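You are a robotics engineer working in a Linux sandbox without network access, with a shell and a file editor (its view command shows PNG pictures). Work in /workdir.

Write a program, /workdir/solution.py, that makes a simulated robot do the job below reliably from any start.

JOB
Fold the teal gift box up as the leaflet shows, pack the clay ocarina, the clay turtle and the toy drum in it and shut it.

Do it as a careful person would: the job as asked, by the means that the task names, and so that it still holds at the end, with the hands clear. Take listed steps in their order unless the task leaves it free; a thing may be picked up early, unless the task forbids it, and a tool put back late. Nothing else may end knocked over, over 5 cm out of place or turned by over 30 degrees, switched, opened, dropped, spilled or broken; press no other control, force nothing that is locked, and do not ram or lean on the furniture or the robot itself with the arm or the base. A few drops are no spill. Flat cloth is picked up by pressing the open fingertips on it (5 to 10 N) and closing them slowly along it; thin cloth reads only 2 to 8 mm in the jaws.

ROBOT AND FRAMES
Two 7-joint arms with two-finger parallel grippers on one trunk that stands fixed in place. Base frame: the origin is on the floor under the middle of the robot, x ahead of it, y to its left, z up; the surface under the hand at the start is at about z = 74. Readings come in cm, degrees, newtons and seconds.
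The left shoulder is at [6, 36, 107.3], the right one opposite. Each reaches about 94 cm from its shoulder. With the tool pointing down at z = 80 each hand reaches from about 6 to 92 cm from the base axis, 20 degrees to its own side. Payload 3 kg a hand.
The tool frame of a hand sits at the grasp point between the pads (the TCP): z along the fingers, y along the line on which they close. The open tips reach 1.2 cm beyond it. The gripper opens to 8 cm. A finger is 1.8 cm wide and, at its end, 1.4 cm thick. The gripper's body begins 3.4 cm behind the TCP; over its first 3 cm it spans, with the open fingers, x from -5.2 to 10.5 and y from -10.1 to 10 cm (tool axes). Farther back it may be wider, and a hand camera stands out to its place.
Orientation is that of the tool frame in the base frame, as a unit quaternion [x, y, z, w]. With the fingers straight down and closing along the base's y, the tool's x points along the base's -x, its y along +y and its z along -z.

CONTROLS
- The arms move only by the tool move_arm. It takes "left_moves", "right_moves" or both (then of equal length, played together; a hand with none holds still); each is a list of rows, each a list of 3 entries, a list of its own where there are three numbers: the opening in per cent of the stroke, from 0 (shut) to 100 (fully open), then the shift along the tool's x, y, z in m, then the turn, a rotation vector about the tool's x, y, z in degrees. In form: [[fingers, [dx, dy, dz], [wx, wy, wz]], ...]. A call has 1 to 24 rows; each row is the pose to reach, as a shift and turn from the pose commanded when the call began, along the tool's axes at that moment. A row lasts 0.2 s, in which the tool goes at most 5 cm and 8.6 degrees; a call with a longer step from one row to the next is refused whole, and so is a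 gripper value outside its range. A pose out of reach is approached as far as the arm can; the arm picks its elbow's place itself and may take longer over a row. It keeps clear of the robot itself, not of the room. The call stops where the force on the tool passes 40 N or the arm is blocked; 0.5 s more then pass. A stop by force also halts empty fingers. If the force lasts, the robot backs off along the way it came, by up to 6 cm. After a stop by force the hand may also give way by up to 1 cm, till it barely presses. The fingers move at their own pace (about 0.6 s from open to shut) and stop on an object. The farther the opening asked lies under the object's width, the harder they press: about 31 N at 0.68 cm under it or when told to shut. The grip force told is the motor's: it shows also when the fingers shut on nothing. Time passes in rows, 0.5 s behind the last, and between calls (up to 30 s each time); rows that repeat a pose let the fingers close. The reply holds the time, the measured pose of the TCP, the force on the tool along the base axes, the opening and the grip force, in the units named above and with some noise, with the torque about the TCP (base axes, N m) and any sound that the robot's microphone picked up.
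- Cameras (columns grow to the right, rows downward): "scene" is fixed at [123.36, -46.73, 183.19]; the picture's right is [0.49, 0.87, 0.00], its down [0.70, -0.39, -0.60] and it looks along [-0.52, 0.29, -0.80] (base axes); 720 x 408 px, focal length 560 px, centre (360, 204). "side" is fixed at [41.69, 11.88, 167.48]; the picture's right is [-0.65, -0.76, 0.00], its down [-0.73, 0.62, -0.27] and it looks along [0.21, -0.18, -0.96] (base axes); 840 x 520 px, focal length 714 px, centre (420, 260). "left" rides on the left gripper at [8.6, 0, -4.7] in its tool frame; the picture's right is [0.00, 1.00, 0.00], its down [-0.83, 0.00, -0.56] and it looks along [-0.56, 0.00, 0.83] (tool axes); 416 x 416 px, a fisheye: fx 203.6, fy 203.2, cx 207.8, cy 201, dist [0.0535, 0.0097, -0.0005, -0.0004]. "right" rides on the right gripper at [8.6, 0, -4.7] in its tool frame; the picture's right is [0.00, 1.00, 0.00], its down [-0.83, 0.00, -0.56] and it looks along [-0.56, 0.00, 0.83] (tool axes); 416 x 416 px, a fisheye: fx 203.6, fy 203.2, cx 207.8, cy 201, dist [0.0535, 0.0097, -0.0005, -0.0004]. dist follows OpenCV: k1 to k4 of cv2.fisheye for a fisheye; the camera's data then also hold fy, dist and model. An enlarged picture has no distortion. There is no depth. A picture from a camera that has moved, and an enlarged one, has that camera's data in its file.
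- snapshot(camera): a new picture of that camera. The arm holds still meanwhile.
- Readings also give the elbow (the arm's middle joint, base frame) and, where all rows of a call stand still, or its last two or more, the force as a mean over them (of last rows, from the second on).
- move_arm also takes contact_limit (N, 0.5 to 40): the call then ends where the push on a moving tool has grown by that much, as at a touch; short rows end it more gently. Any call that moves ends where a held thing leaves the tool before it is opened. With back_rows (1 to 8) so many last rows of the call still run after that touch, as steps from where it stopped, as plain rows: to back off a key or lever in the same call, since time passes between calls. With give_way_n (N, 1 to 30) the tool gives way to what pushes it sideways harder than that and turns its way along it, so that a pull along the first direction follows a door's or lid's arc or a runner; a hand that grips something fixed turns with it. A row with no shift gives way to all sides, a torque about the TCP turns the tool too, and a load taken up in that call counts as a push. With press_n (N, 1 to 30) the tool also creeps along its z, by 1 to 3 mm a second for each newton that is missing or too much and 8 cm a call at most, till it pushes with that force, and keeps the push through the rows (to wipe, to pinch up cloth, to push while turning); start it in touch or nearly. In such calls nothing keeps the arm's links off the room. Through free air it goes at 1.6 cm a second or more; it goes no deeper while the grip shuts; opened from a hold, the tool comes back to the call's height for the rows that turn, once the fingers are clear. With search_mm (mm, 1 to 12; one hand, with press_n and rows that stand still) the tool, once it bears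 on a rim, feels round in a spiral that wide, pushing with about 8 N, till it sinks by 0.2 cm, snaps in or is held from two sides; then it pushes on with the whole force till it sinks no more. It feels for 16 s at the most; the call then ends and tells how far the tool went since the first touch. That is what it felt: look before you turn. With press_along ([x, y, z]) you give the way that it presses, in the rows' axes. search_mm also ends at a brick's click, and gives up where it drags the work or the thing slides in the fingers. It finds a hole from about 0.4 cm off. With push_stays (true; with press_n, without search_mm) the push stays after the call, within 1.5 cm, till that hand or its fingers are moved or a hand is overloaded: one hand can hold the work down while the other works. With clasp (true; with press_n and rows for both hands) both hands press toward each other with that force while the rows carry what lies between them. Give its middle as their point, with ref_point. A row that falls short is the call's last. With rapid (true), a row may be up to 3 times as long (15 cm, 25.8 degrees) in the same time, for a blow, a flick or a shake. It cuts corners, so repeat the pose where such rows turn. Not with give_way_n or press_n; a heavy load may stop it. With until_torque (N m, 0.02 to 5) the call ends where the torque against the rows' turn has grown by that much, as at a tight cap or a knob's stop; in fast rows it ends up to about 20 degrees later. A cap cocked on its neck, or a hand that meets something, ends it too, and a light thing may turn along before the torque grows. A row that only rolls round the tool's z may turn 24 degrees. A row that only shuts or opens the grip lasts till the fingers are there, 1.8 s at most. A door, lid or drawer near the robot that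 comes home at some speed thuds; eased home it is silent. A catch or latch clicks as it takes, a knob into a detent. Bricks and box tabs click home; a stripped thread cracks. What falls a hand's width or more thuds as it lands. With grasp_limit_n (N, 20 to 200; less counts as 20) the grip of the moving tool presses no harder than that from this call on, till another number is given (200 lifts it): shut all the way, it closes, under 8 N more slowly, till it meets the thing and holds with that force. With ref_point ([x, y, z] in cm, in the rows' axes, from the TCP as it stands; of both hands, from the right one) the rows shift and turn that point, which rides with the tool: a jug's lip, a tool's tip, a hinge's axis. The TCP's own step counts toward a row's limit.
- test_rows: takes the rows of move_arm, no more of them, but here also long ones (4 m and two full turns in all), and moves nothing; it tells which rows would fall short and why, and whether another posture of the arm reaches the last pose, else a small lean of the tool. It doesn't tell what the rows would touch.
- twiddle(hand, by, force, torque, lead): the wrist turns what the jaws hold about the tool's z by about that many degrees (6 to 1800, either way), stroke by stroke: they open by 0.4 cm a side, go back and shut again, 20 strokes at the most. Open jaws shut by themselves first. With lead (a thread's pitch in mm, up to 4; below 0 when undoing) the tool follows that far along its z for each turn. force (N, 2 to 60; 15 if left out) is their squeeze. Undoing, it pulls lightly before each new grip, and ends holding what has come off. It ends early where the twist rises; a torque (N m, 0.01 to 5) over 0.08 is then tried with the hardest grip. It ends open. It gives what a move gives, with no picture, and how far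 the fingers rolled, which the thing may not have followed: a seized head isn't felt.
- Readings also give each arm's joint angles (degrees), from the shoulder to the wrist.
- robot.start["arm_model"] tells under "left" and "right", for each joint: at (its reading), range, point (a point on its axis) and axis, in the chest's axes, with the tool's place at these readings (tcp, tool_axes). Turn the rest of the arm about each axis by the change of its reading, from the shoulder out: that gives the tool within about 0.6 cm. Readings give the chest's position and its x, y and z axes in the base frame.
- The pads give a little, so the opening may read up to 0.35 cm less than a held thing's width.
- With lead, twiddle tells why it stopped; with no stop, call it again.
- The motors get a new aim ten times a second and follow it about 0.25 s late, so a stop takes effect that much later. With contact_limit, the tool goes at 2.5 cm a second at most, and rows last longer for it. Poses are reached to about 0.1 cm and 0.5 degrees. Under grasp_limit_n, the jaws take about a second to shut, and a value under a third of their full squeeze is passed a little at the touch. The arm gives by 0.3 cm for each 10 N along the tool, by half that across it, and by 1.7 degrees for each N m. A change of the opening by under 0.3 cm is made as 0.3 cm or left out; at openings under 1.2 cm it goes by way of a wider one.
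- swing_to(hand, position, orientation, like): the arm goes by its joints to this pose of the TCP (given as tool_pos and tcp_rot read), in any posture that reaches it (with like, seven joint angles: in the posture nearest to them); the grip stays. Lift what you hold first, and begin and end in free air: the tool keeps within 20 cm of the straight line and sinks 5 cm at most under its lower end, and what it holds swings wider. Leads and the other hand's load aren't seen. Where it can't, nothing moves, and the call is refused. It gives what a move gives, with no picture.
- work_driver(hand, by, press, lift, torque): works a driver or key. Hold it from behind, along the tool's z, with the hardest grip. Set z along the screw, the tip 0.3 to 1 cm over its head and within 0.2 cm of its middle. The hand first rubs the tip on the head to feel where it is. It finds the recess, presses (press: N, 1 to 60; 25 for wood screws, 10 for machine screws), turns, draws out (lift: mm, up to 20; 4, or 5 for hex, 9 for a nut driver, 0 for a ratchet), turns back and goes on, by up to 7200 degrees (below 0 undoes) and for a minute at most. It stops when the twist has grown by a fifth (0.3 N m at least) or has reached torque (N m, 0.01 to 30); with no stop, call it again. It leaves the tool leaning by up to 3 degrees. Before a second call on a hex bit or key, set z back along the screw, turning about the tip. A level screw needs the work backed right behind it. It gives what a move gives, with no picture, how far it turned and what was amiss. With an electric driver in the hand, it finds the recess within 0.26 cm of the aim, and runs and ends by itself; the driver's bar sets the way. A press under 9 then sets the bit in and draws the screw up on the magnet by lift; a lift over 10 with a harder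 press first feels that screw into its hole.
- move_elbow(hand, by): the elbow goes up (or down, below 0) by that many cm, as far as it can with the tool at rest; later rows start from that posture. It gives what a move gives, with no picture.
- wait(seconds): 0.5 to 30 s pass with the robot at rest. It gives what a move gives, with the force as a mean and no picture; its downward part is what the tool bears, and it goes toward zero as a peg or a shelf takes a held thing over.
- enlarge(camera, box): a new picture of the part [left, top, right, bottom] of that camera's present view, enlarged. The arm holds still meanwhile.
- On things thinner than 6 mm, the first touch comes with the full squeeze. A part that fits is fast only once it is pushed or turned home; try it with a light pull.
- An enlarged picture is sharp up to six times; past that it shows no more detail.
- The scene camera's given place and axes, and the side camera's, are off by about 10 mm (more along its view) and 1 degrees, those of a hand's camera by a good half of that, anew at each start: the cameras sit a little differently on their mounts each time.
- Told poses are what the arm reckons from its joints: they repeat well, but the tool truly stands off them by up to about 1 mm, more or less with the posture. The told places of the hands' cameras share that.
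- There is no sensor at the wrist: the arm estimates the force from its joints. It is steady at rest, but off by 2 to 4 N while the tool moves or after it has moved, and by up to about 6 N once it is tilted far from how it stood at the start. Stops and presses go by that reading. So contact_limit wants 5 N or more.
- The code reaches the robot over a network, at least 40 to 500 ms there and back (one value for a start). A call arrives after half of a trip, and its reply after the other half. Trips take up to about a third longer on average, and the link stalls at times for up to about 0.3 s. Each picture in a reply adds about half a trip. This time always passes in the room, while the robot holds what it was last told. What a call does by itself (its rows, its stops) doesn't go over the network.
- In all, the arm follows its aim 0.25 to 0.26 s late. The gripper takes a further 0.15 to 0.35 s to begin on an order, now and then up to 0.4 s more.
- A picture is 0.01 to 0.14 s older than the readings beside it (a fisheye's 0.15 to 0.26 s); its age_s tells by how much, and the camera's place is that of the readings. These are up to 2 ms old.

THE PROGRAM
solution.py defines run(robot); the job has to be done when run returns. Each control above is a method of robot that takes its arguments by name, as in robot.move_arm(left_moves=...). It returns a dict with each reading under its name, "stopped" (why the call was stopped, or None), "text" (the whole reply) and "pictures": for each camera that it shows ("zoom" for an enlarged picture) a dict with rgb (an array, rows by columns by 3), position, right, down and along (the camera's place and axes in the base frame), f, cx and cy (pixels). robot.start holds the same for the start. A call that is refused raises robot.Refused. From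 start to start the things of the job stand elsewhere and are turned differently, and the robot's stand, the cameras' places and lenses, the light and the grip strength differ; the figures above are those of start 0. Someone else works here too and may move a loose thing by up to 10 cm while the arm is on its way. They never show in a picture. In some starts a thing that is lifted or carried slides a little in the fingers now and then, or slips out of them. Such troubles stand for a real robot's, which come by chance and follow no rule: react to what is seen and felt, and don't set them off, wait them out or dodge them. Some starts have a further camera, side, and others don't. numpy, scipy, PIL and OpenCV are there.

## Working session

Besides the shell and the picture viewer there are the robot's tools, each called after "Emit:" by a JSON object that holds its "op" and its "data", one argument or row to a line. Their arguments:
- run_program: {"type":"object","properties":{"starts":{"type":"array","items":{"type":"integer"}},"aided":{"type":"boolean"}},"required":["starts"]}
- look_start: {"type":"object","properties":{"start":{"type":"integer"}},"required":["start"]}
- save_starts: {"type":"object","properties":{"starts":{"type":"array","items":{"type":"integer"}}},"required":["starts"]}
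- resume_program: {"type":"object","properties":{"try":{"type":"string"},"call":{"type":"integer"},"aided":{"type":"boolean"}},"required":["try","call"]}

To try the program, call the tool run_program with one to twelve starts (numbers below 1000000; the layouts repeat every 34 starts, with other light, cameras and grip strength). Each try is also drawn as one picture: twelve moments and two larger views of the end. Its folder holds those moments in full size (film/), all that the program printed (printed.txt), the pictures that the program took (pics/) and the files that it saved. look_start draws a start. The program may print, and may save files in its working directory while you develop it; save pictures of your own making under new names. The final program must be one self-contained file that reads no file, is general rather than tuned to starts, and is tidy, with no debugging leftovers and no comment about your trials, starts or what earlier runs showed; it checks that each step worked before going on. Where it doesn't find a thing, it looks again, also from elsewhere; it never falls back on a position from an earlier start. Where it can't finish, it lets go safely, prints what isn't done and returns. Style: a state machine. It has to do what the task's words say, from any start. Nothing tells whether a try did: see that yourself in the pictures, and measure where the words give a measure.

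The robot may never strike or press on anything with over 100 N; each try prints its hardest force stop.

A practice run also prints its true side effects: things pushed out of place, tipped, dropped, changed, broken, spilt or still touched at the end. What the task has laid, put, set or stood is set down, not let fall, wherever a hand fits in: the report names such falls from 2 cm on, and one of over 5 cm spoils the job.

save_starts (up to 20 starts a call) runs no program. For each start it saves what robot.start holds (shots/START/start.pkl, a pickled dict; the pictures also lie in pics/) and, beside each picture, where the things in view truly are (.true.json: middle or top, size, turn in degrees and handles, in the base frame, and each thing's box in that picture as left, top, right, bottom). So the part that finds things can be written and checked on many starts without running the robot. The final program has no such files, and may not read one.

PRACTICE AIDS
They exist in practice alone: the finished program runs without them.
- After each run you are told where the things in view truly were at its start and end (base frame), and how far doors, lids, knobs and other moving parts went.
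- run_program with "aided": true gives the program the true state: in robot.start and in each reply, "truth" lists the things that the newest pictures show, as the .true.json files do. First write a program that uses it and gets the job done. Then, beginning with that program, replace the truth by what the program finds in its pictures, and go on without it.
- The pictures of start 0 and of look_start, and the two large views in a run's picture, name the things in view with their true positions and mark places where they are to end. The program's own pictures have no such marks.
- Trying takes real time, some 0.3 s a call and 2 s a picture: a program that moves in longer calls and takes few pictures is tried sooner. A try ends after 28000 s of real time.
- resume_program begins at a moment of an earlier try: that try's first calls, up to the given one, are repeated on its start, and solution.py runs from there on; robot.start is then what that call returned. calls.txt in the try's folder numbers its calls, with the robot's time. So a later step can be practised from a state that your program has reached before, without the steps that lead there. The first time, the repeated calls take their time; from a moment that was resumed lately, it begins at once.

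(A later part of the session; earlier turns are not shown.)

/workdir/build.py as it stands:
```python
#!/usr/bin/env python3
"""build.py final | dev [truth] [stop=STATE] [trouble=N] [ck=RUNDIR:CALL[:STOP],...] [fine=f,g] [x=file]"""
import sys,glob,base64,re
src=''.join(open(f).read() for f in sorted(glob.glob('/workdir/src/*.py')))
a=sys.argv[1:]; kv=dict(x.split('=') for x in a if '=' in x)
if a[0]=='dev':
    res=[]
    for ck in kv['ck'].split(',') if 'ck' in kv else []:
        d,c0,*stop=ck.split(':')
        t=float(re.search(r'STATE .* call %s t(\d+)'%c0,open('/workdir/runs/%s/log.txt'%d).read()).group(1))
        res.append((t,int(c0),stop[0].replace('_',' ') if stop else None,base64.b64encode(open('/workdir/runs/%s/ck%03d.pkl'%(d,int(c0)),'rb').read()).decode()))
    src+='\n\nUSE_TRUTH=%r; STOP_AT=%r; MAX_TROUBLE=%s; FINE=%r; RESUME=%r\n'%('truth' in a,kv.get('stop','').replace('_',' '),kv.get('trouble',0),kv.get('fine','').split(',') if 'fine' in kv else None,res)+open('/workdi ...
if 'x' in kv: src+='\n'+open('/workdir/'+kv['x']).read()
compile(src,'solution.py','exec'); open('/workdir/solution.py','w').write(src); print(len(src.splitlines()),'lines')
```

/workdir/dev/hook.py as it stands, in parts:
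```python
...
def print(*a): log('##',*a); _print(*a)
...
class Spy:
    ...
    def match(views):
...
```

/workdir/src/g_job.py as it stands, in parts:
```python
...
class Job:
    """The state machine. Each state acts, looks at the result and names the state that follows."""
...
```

```bash
cd /workdir; python3 - <<'E'
import glob,re
for f in sorted(glob.glob('runs/07[59]*/log.txt')+glob.glob('runs/068*/log.txt')+glob.glob('runs/11[689]*/log.txt')):
    L=[re.sub(r' q \[.*','',l.rstrip()) for l in open(f) if re.match(r'  \d',l)]
    for i,l in enumerate(L):
        if 'curl_front/send' in l and 'lift_edge' in L[i-1]:
            sh=lambda s: re.sub(r' box \S+ \S+ t\S+','',s.split('send',1)[1]).replace('|0.0)',')').strip()
            print(f[5:-8].replace('_start',':'),' || '.join(re.sub(r'^(\*?\s*[LR])\(\S+ ',r'\1(',sh(L[k])) for k in (i-3,i-2,i-1,i,i+1)))
E
```

```text
068:69 R(-19.13 0.04|1 -7 -2) || R(-17.31 3.89|-2 -5 -0) wt=33 iw=16 || R(-20.14 1.98|-0 2 0) wt=12 iw=2 || R(-19.51 0.22|-2 -5 4) || R(-13.22 4.36|-3 -3 1) wt=84 iw=13
068:71 R(-19.04 0.17|-0 -7 1) || R(-17.18 3.83|-3 -6 0) wt=32 iw=17 || R(-20.13 1.94|-1 -1 -2) wt=12 iw=3 || R(-19.35 0.23|-1 -6 4) || R(-13.05 4.44|2 -2 1) wt=83 iw=15
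068:73 R(-18.95 0.17|2 -9 2) || R(-17.06 3.84|0 -5 5) wt=35 iw=15 || R(-19.91 1.88|1 0 2) wt=14 iw=2 || R(-19.11 0.17|2 -3 6) || R(-12.93 4.54|1 -2 2) wt=84 iw=13
068:75 R(-18.90 0.06|2 -8 -0) || R(-17.12 3.91|-1 -5 1) wt=31 iw=15 || R(-19.92 1.94|3 4 1) wt=11 iw=1 || R(-19.16 0.21|1 -6 5) || R(-12.86 4.43|1 -3 1) fw=3 wt=83 iw=13
068:77 R(-19.28 0.13|2 -6 -0) || R(-17.46 3.92|-0 -5 2) wt=31 iw=15 || R(-20.31 1.96|1 1 1) wt=12 iw=2 || R(-19.56 0.30|1 -4 6|0.1) || R(-13.19 4.46|1 -2 1) wt=85 iw=13
068:79 R(-19.22 0.04|1 -8 1) || R(-17.37 3.81|-2 -5 4) wt=33 iw=16 || R(-20.17 1.90|-1 -1 1) wt=12 iw=2 || R(-19.42 0.20|-0 -3 3) || R(-13.06 4.19|-0 -3 1) fw=2 wt=85 iw=14
068:81 R(-19.15 0.14|0 -7 -0) || R(-17.25 3.94|-0 -6 1) wt=32 iw=15 || R(-20.05 1.93|1 1 -1) fw=0 wt=12 iw=2 || R(-19.44 0.27|1 -5 4) || R(-13.28 4.53|2 -3 2) wt=81 iw=14
068:83 L(-18.91 -0.03|1 -6 1) || L(-17.17 3.70|2 -8 4) wt=29 iw=17 || L(-19.89 1.85|1 -0 2) wt=11 iw=4 || L(-19.01 0.06|2 -4 5) || L(-12.98 4.54|-0 -4 3) wt=80 iw=16
075:42 R(-19.21 0.08|1 -8 -0) || R(-17.35 3.91|-0 -8 3) wt=33 iw=15 || R(-20.17 1.91|0 -1 0) wt=12 iw=0 || R(-19.39 0.22|-1 -4 3) || R(-13.20 4.53|-1 -2 2) fw=3 wt=83 iw=11
075:44 R(-19.01 0.11|1 -9 -0) || R(-17.20 3.88|0 -8 4) wt=33 iw=15 || R(-19.99 1.90|-1 0 2) wt=12 iw=2 || R(-19.23 0.20|-0 -3 3) || R(-13.08 4.53|0 -2 4) fw=2 wt=83 iw=13
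075:46 R(-18.99 0.09|-1 -5 -0) || R(-17.13 3.88|-2 -6 4) wt=34 iw=15 || R(-20.02 1.93|0 1 1) wt=12 iw=1 || R(-19.29 0.21|-1 -3 6) || R(-13.06 4.49|-0 -1 2) fw=3 wt=83 iw=13
075:48 R(-19.28 0.03|-2 -9 -1) || R(-17.34 3.86|-2 -6 3) wt=35 iw=15 || R(-20.19 1.81|0 -1 -1) wt=14 iw=2 || R(-19.42 0.18|-0 -2 1) || R(-13.21 4.34|1 -5 1) wt=84 iw=14
075:51 R(-19.18 0.03|-1 -8 0) || R(-17.34 3.83|-3 -6 2) wt=33 iw=16 || R(-20.13 1.92|-0 1 1) wt=12 iw=2 || R(-19.42 0.22|1 -5 5) || R(-13.25 4.49|0 -3 2) fw=3 wt=82 iw=14
075:52 R(-19.03 0.05|-3 -7 1) || R(-17.18 3.85|-2 -7 1) wt=35 iw=15 || R(-20.02 1.88|-1 -0 -1) wt=14 iw=2 || R(-19.25 0.23|-0 -5 4) || R(-13.05 4.49|-2 -1 1) wt=83 iw=14
075:59 L(-18.94 -0.01|0 -6 1) || L(-17.17 3.76|-1 -6 2) wt=29 iw=15 || L(-19.98 1.89|-0 2 1) wt=10 iw=1 || L(-19.06 0.23|2 -4 8) || L(-12.95 4.55|-2 -1 2) wt=82 iw=13
075:64 R(-19.20 0.15|1 -9 1) || R(-17.03 3.63|-2 -1 -0) || R(-20.25 1.92|-2 -1 -1) || R(-19.40 0.17|-1 -5 3) || R(-13.18 4.40|-2 -2 0)
075:64 R(-19.15 -0.05|-1 -10 -2) || R(-17.25 3.80|-4 -8 3) wt=34 iw=16 || R(-20.15 1.85|-1 -2 1) wt=13 iw=3 || R(-19.37 0.18|-1 -6 4) || R(-13.22 4.55|-3 -4 2) wt=81 iw=15
079:101 R(-19.10 0.18|-0 -6 0) || R(-17.27 3.98|1 -6 3) wt=30 iw=16 || R(-20.14 1.90|0 2 0) fw=0 wt=11 iw=2 || R(-19.24 0.16|1 -2 4) || R(-13.11 4.54|-0 -2 2) fw=3 wt=82 iw=14
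079:54 R(-19.07 0.16|-1 -10 2) || R(-17.17 3.89|-3 -8 3) wt=34 iw=16 || R(-20.07 1.94|1 -3 1) wt=13 iw=2 || R(-19.30 0.22|0 -9 6) || R(-13.11 4.48|1 -3 2) fw=3 wt=82 iw=14
079:55 R(-19.21 0.04|2 -6 -1) || R(-17.42 3.81|-0 -7 1) wt=33 iw=15 || R(-20.28 1.91|1 2 -2) wt=12 iw=2 || R(-19.44 0.27|3 -4 4) || R(-13.26 4.55|1 -2 0) fw=3 wt=83 iw=13
079:56 R(-18.98 0.07|0 -7 -1) || R(-17.10 3.87|-2 -6 3) wt=34 iw=16 || R(-19.90 1.83|-0 -0 1) wt=12 iw=2 || R(-19.27 0.21|-1 -5 3) || R(-13.06 4.51|2 -2 1) fw=3 wt=80 iw=14
079:62 R(-19.13 0.06|-2 -7 2) || R(-17.27 3.85|-3 -7 2) wt=32 iw=16 || R(-20.08 1.90|1 1 -2) wt=12 iw=3 || R(-19.29 0.20|1 -4 3) || R(-13.14 4.49|-1 -4 1) wt=82 iw=15
079:65 R(-19.29 0.10|1 -9 -1) || R(-17.41 3.85|0 -8 2) wt=33 iw=16 || R(-20.19 1.85|1 0 -1) wt=12 iw=3 || R(-19.51 0.20|0 -4 4) || R(-13.37 4.54|0 -3 0) wt=80 iw=15
079:66 R(-19.18 0.11|1 -8 -1) || R(-17.37 3.90|0 -7 1) wt=32 iw=15 || R(-20.15 1.91|0 2 -2) wt=11 iw=2 || R(-19.47 0.23|0 -3 2) || R(-13.01 4.13|2 -2 0) fw=3 wt=87 iw=13
079:70 R(-19.13 0.05|1 -8 1) || R(-17.21 3.83|-1 -6 2) wt=33 iw=17 || R(-20.05 1.82|1 0 0) wt=12 iw=3 || R(-19.33 0.10|1 -2 3) || R(-12.96 4.37|1 -2 3) fw=4 wt=83 iw=14
079:72 R(-19.24 0.08|-0 -6 -1) || R(-17.34 3.84|-0 -3 4) wt=35 iw=15 || R(-20.20 1.84|1 0 0) wt=13 iw=2 || R(-19.40 0.20|2 -3 4) || R(-13.30 4.53|2 -0 3) wt=82 iw=14
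079:92 L(-18.83 0.04|0 -4 -2) || L(-17.07 3.75|0 -7 2) fw=2 wt=28 iw=15 || L(-19.86 1.92|-0 -0 -2) fw=-0 wt=9 iw=2 || L(-19.33 0.20|2 -9 8) || L(-12.94 4.45|-0 -1 -1)
079:92 L(-18.60 -0.01|2 -6 -0) || L(-16.71 3.59|1 -4 -1) fw=10 wt=26 iw=12 || L(-19.78 1.98|-1 2 -2) fw=0 wt=10 iw=2 || L(-19.18 0.22|4 -10 10) || L(-12.70 4.48|-1 -2 0) wt=83 iw=14
079:94 R(-19.30 -0.06|-3 -4 2) || R(-17.44 3.75|-3 -6 4) wt=33 iw=16 || R(-20.26 1.81|0 -0 2) wt=12 iw=3 || R(-19.51 0.15|-0 -2 3) || R(-13.17 4.23|0 -3 2) fw=4 wt=84 iw=14
116:176 L(-18.99 -0.01|1 -6 4) || L(-17.10 3.71|1 -7 2) wt=30 iw=16 || L(-19.95 1.96|0 3 -0) wt=11 iw=2 || L(-19.34 0.09|1 -8 6) || L(-12.93 4.49|-1 -1 3) wt=83 iw=13
116:185 L(-18.93 -0.04|1 -5 -0) || L(-17.23 3.62|-1 -7 2) fw=3 wt=26 iw=16 || L(-20.07 1.89|-0 -0 0) fw=0 wt=9 iw=2 || L(-19.23 0.04|3 -6 6) || L(-12.98 4.41|-1 -0 -1)
116:185 L(-18.72 -0.03|2 -5 4) || L(-16.75 3.71|1 -4 0) fw=11 wt=24 iw=12 || L(-19.64 1.83|1 1 0) fw=0 wt=9 iw=2 || L(-19.04 0.11|3 -10 8) || L(-12.62 4.38|-0 -2 2) fw=3 wt=85 iw=14
116:194 L(-18.79 -0.02|-0 -6 0) || L(-17.01 3.77|2 -8 2) fw=4 wt=25 iw=15 || L(-19.85 1.93|-1 0 1) fw=-0 wt=8 iw=0 || L(-19.04 0.16|4 -7 10) || L(-12.86 4.45|0 -1 1)
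116:194 L(-18.68 -0.04|1 -6 0) || L(-16.84 3.66|0 -5 1) fw=10 wt=24 iw=12 || L(-19.72 1.85|0 -0 1) fw=0 wt=9 iw=1 || L(-18.88 0.14|2 -5 7) || L(-12.78 4.56|-2 -4 3) fw=4 wt=83 iw=12
116:195 L(-19.03 0.05|-1 -3 3) || L(-17.43 3.80|1 -8 3) fw=7 wt=19 iw=15 || L(-20.17 1.89|0 3 -0) fw=-0 wt=5 iw=1 || L(-19.61 0.23|3 -8 8) || L(-13.18 4.41|-1 -0 -1)
116:195 L(-18.88 -0.02|1 -7 0) || L(-17.08 3.53|-1 -7 1) fw=7 wt=23 iw=14 || L(-20.02 1.88|-1 1 -0) fw=0 wt=8 iw=1 || L(-19.20 0.21|0 -7 6) || L(-12.88 4.43|-1 1 -1)
116:195 L(-18.74 0.00|1 -6 0) || L(-16.92 3.68|1 -6 1) fw=10 wt=23 iw=12 || L(-19.89 1.93|-2 -1 -1) fw=0 wt=8 iw=1 || L(-19.15 0.21|2 -9 10) || L(-12.90 4.56|1 -1 3) fw=3 wt=82 iw=12
118:185 L(-18.80 0.00|-0 -5 0) || L(-17.07 3.63|2 -8 3) wt=28 iw=16 || L(-19.95 1.95|0 1 1) wt=10 iw=3 || L(-19.24 0.07|4 -9 6) || L(-12.90 4.43|-2 2 0)
119:218 R(-19.19 0.12|0 -9 -0) || R(-17.31 3.95|-4 -7 3) wt=34 iw=15 || R(-20.13 1.96|-0 -0 0) wt=13 iw=0 || R(-19.51 0.24|-2 -3 5) || R(-13.33 4.52|-1 -4 2) wt=83 iw=12
119:220 R(-19.00 0.22|1 -8 3) || R(-16.89 3.64|-1 -2 0) || R(-19.98 1.83|-2 -3 -1) || R(-19.23 0.20|-1 -8 4) || R(-12.98 4.49|0 -5 2) wt=84 iw=14
119:231 L(-19.03 0.01|0 -7 1) || L(-17.27 3.70|0 -9 2) wt=29 iw=16 || L(-20.17 1.99|-1 0 0) wt=10 iw=2 || L(-19.41 0.22|4 -10 11) || L(-13.05 4.45|-0 -1 1)
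```

```bash
cd /workdir; grep 'STATE front wall' runs/119_start231/log.txt runs/116_start19[45]/log.txt runs/119_start218/log.txt; c=$(grep 'STATE front wall' runs/119_start231/log.txt | head -1 | awk '{print $5}'); cat > dev/x12.py <<'E'
_fw=Job.front_wall
def fw(self):
    _fw(self); return 'done'
Job.front_wall=fw
E
./build.py dev ck=119_start231:$c fine=curl_front,lift_edge x=dev/x12.py; grep -n 'INNER_EDGE\|^SKIN\|^WALL\|END_AT' src/c_box.py | head
```

```text
runs/119_start231/log.txt:STATE front wall call 104 t242
runs/119_start231/log.txt:STATE front wall call 127 t292
runs/119_start231/log.txt:STATE front wall call 140 t325
runs/119_start231/log.txt:STATE front wall call 154 t364
runs/116_start194/log.txt:STATE front wall call 115 t273
runs/116_start194/log.txt:STATE front wall call 136 t324
runs/116_start194/log.txt:STATE front wall call 158 t377
runs/116_start194/log.txt:STATE front wall call 172 t416
runs/116_start195/log.txt:STATE front wall call 101 t205
runs/116_start195/log.txt:STATE front wall call 122 t249
runs/116_start195/log.txt:STATE front wall call 145 t295
runs/116_start195/log.txt:STATE front wall call 167 t340
runs/116_start195/log.txt:STATE front wall call 181 t375
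runs/119_start218/log.txt:STATE front wall call 113 t258
runs/119_start218/log.txt:STATE front wall call 133 t305
runs/119_start218/log.txt:STATE front wall call 147 t344
1840 lines
3:SKIN = 0.15             # half the card's thickness
4:SIDE_AT, END_AT = 7.65, 7.16    # creases round the base, from its middle
5:WALL = 5.11             # height of the walls
6:INNER_EDGE = 17.72      # free edge of the inner wall in the flat blank
22:        'base': Panel(None, 0, 0, whole((SIDE_AT, -END_AT), (SIDE_AT, END_AT))),
23:        'front wall': Panel('base', 270, END_AT, whole((7.8, -END_AT), (7.8, -12.27))),
25:        'inner wall': Panel('wall top', 270, 12.95, whole((7.35, -12.95), (7.02, -INNER_EDGE), (6.05, -INNER_EDGE),
26:                                                          (5.65, -18.02), (2.7, -18.02), (2.35, -INNER_EDGE))),
27:        'back wall': Panel('base', 90, END_AT, whole((7.8, END_AT), (7.8, 12.27))),
```

Emit:
{"op": "resume_program", "data": {
  "try": "119_start231",
  "call": 104,
  "aided": true
}}

```text
start 231: the program ran to its end; ended at 309 s after 40 calls; force stops 0; side effects: none; picture: runs/120_start231/film.png
truly, at the start (base frame, cm): teal gift box middle [56.4, -21.0, 74.1], turned -93.0 degrees; clay ocarina middle [74.5, -1.1, 75.1], turned -73.0 degrees; teal gift box inside top [56.5, -21.1, 74.3], turned -93.0 degrees; clay turtle middle [60.9, 2.7, 75.1], turned 28.0 degrees; toy drum middle [50.7, 5.1, 75.1], turned 118.0 degrees; leaflet middle [56.3, 19.8, 87.3], turned 0.0 degrees; teal gift box right front ear middle [46.2, -30.8, 74.1], turned to -0.0 degrees (shut 90.0, open 0.0); teal gift box right side middle [55.9, -31.3, 74.1], turned to -0.0 degrees (shut 90.0, open 0.0); teal gift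 box front wall middle [46.6, -20.6, 74.1], turned to -0.0 degrees (shut 90.0, open 0.0); teal gift box wall top middle [43.8, -20.5, 74.1], turned to -0.0 degrees (shut 90.0, open 0.0); teal gift box inner wall middle [40.9, -20.3, 74.1], turned to 0.0 degrees (shut 90.0, open 0.0); teal gift box right back ear middle [65.6, -31.7, 74.1], turned to 0.0 degrees (shut 90.0, open 0.0); teal gift box back wall middle [66.1, -21.5, 74.1], turned to -0.0 degrees (shut 90.0, open 0.0); teal gift box left front ear middle [47.1, -10.4, 74.1], turned to -0.0 degrees (shut 90.0, open 0.0); teal gift box left side middle [56.8, -10.8, 74.1], turned to -0.0 degrees (shut 90.0, open 0.0); teal gift box right lid wing middle [75.2, -31.0, 74.1], turned to 0.0 degrees (shut 90.0, open 0.0)
truly, at the end (base frame, cm): teal gift box middle [48.0, -17.7, 74.2], turned -89.0 degrees; clay ocarina middle [74.5, -1.1, 75.1], turned -73.0 degrees; teal gift box inside top [48.2, -17.7, 74.3], turned -89.0 degrees; clay turtle middle [60.9, 2.7, 75.1], turned 28.0 degrees; toy drum middle [45.8, 0.8, 75.1], turned 121.0 degrees; teal gift box left back ear middle [55.0, -12.0, 77.4], turned to 85.2 degrees (shut 90.0, open 0.0); teal gift box right back ear middle [55.0, -22.9, 77.1], turned to 86.5 degrees (shut 90.0, open 0.0); teal gift box right side middle [48.1, -25.7, 76.7], turned to 81.0 degrees (shut 90.0, open 0.0); teal gift box left side middle [47.9, -9.3, 76.6], turned to 74.1 degrees (shut 90.0, open 0.0); leaflet middle [56.3, 19.8, 87.3], turned 0.0 degrees; teal gift box left front ear middle [40.9, -12.2, 77.4], turned to 86.2 degrees (shut 90.0, open 0.0); teal gift box right front ear middle [41.0, -22.9, 77.1], turned to 85.5 degrees (shut 90.0, open 0.0); teal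 gift box right lid wing middle [67.3, -26.6, 74.2], turned to 0.1 degrees (shut 90.0, open 0.0); teal gift box left lid wing middle [67.2, -8.4, 74.2], turned to 0.0 degrees (shut 90.0, open 0.0); teal gift box back wall middle [57.7, -17.6, 74.2], turned to -0.0 degrees (shut 90.0, open 0.0); teal gift box lid middle [66.9, -17.5, 74.1], turned to 0.0 degrees (shut 90.0, open 0.0)
truly, parts that move: teal gift box right front ear turns from 90 (shut) to 0 (open) degrees: -0 at the start, -44 to 161.1 on the way, 85.5 at the end; teal gift box right side turns from 90 (shut) to 0 (open) degrees: -0 at the start, -0 to 151.5 on the way, 81 at the end; teal gift box front wall turns from 90 (shut) to 0 (open) degrees: -0 at the start, -0.1 to 7.2 on the way, 0.9 at the end; teal gift box wall top turns from 90 (shut) to 0 (open) degrees: -0 at the start, -0 to 81.9 on the way, 39.6 at the end; teal gift box inner wall turns from 90 (shut) to 0 (open) degrees: 0 at the start, 0 to 16.3 on the way, 4.9 at the end; teal gift box right back ear turns from 90 (shut) to 0 (open) degrees: 0 at the start, -43.9 to 162.7 on the way, 86.5 at the end; teal gift box back wall turns from 90 (shut) to 0 (open) degrees: -0 at the start, -0.2 to 1.7 on the way, -0 at the end; teal gift box left front ear turns from 90 (shut) to 0 (open) degrees: -0 at the start, -46.3 to 161.4 on the way, 86.2 at the end
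The box is folded, packed and shut.
```

```bash
cd /workdir; sed 's/ q \[.*\]//' runs/120_start231/log.txt | cut -c1-150
```

```text
STATE front wall call 104 t243
  105 t247 hold_lid_flat/send  R(-2.84 16.46 13.91|-0 -2 2|0.0) 
  106 t250 hold/send  R(-2.86 16.38 1.40|3 1 3|0.0) 
  107 t252 touch/send*  R(-2.84 16.39 0.81|0 0 2|0.0) 
  108 t254 press/send  R(-2.86 16.40 0.57|-0 -7 21|0.0) 
  109 t255 curl_front/send  L(9.20 -3.84 22.74|0 -0 0|5.0) 
  110 t256 curl_front/send  L(3.71 -13.50 17.47|0 -0 1|2.0) 
  111 t258 curl_front/send  L(0.01 -19.99 13.97|1 -1 1|0.0) 
  112 t260 lift_edge/send  L(0.05 -19.99 8.54|1 -1 1|0.0) 
  113 t261 lift_edge/send  L(-0.01 -20.00 5.96|0 -1 0|0.0) 
  114 t262 lift_edge/send  L(0.05 -20.03 3.40|-0 -0 2|0.0) 
  115 t264 lift_edge/send  L(-0.03 -20.08 1.47|-1 -0 0|0.0) 
  116 t266 touch/send  L(-0.04 -19.85 0.32|-0 -1 2|0.0) 
  117 t269 touch/send  L(-0.03 -19.85 -0.03|1 -1 6|0.0) 
  118 t270 lift_edge/send  L(-0.01 -19.76 0.01|-1 -1 0|0.0) 
  119 t272 touch/send*  L(0.03 -19.13 0.00|-0 -1 0|0.0) 
  120 t273 lift_edge/send  L(-0.07 -19.07 0.04|2 -7 2|0.0) 
  121 t275 lift_edge/send  L(-0.06 -19.05 0.66|0 -6 -0|0.0) box -0.1 0.1 t1 
  122 t276 lift_edge/send  L(-0.06 -18.93 1.39|2 -7 -0|0.0) box -0.1 0.1 t2 
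  123 t278 lift_edge/send  L(-0.03 -18.69 1.99|0 -8 1|0.0) wt=6 iw=5 fw=6
  124 t279 lift_edge/send  L(-0.04 -18.39 2.66|1 -9 1|0.0) wt=9 iw=8
  125 t280 lift_edge/send  L(-0.06 -18.00 3.30|3 -10 2|0.0) wt=14 iw=13
  126 t282 lift_edge/send  L(-0.10 -17.28 3.81|1 -8 2|0.0) wt=28 iw=16 fw=3
  127 t283 lift_edge/send  L(-0.06 -19.35 2.35|0 1 2|0.0) wt=9 iw=2 fw=-0
  128 t284 lift_edge/send  L(0.02 -20.09 1.99|-1 -0 0|0.0) 
  129 t286 curl_front/send  L(-0.04 -19.91 0.33|0 -1 1|0.0) 
  130 t287 curl_front/send  L(0.03 -19.25 0.21|2 -8 8|0.0) 
  131 t289 curl_front/send  L(0.04 -18.81 1.02|1 -1 -1|0.0) 
  132 t290 curl_front/send  L(0.01 -18.41 2.18|1 -6 -0|0.0) wt=15 iw=6 fw=4
  133 t292 curl_front/send  L(-0.02 -17.82 3.16|3 -7 1|0.0) wt=22 iw=11
  134 t293 curl_front/send  L(-0.03 -17.06 4.05|2 -7 2|0.0) wt=31 iw=16
  135 t294 curl_front/send  L(-0.01 -16.08 4.56|2 -5 4|0.0) wt=46 fw=0
  136 t296 curl_front/send  L(-0.01 -15.04 5.02|5 -6 7|0.0) wt=58
  137 t297 curl_front/send  L(-0.04 -13.82 4.79|0 -4 3|0.0) wt=72
  138 t299 curl_front/send  L(-0.03 -13.07 4.52|0 -3 3|0.0) wt=82
  139 t300 curl_front/send  L(0.01 -15.55 4.45|1 -1 1|0.0) box -0.2 0.2 t1 wt=54 iw=8 fw=3
  140 t302 curl_front/send  L(0.09 -17.58 3.06|-0 -0 0|0.0) wt=40 iw=5 fw=1
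  141 t303 rise/send  L(3.89 -17.62 18.47|0 -1 -0|0.0) R(-6.69 16.39 15.02|0 0 2|0.0) box -0.3 -0.0 t0 
     resync right 0.98 0.0
  142 t307 views_from/send  L(15.07 6.78 27.98|1 -1 -1|8.0) R(-14.98 6.85 28.08|2 1 -1|8.0) box -0.3 -0.0 t0 
LOOK 144 (48.1 -17.6 270.4) mis 0.031 cpu 0.3 err -0.10 -0.08 -0.6 ls=78/74 rs=82/81 fw=2/1 wt=28/40 iw=17/5
TOYS oca(16.4 26.9)e0.4 tur(20.1 12.7)e0.3 dru(18.5 -2.0)e0.2
## The box is folded, packed and shut.
END t307 lbe=85 rbe=86 ls=74 rs=81 lfe=86 rfe=86 lw=0 rw=0 bw=-0 l=0 f=0 wt=40 iw=5 fw=1
```

```bash
cd /workdir && cp dev/final_v3.py solution.py && wc -l solution.py src/* && ls dev | head -80 && cat build.py
```

```text
  1702 solution.py
    51 src/a_head.py
   247 src/b_arms.py
    93 src/c_box.py
   256 src/d_eyes.py
   176 src/e_plan.py
   499 src/f_steps.py
   382 src/g_job.py
  3406 total
adopt.py
desks.pkl
e1.py
e2.py
e3.py
e4.py
e5.py
e6.py
e7.py
e8.py
ears.py
ends.py
f1.py
f10.py
f11.py
f12.py
f13.py
f14.py
f15.py
f16.py
f17.py
f2.py
f3.py
f4.py
f5.py
f6.py
f7.py
f8.py
f9.py
final_v1.py
final_v2.py
final_v3.py
fk.py
gap.py
hook.py
k1.py
k2.py
k3.py
k4.py
leaf.py
lib0.py
lib1.py
load.py
m.py
mkdesk.py
p1.py
p2.py
p3.py
p4.py
p5.py
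p6.py
p7.py
p8.py
probe.py
rect.py
s1.py
sub.py
tops.py
v1.py
v10.py
v11.py
v12.py
v13.py
v14.py
v15.py
v16.py
v17.py
v18.py
v19.py
v2.py
v3.py
v9.py
x1.py
x10.py
x11.py
x12.py
x2.py
x3.py
x4.py
x5.py
#!/usr/bin/env python3
"""build.py final | dev [truth] [stop=STATE] [trouble=N] [ck=RUNDIR:CALL[:STOP],...] [fine=f,g] [x=file]"""
import sys,glob,base64,re
src=''.join(open(f).read() for f in sorted(glob.glob('/workdir/src/*.py')))
a=sys.argv[1:]; kv=dict(x.split('=') for x in a if '=' in x)
if a[0]=='dev':
    res=[]
    for ck in kv['ck'].split(',') if 'ck' in kv else []:
        d,c0,*stop=ck.split(':')
        t=float(re.search(r'STATE .* call %s t(\d+)'%c0,open('/workdir/runs/%s/log.txt'%d).read()).group(1))
        res.append((t,int(c0),stop[0].replace('_',' ') if stop else None,base64.b64encode(open('/workdir/runs/%s/ck%03d.pkl'%(d,int(c0)),'rb').read()).decode()))
    src+='\n\nUSE_TRUTH=%r; STOP_AT=%r; MAX_TROUBLE=%s; FINE=%r; RESUME=%r\n'%('truth' in a,kv.get('stop','').replace('_',' '),kv.get('trouble',0),kv.get('fine','').split(',') if 'fine' in kv else None,res)+open('/workdir/dev/hook.py').read()
if 'x' in kv: src+='\n'+open('/workdir/'+kv['x']).read()
compile(src,'solution.py','exec'); open('/workdir/solution.py','w').write(src); print(len(src.splitlines()),'lines')
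```

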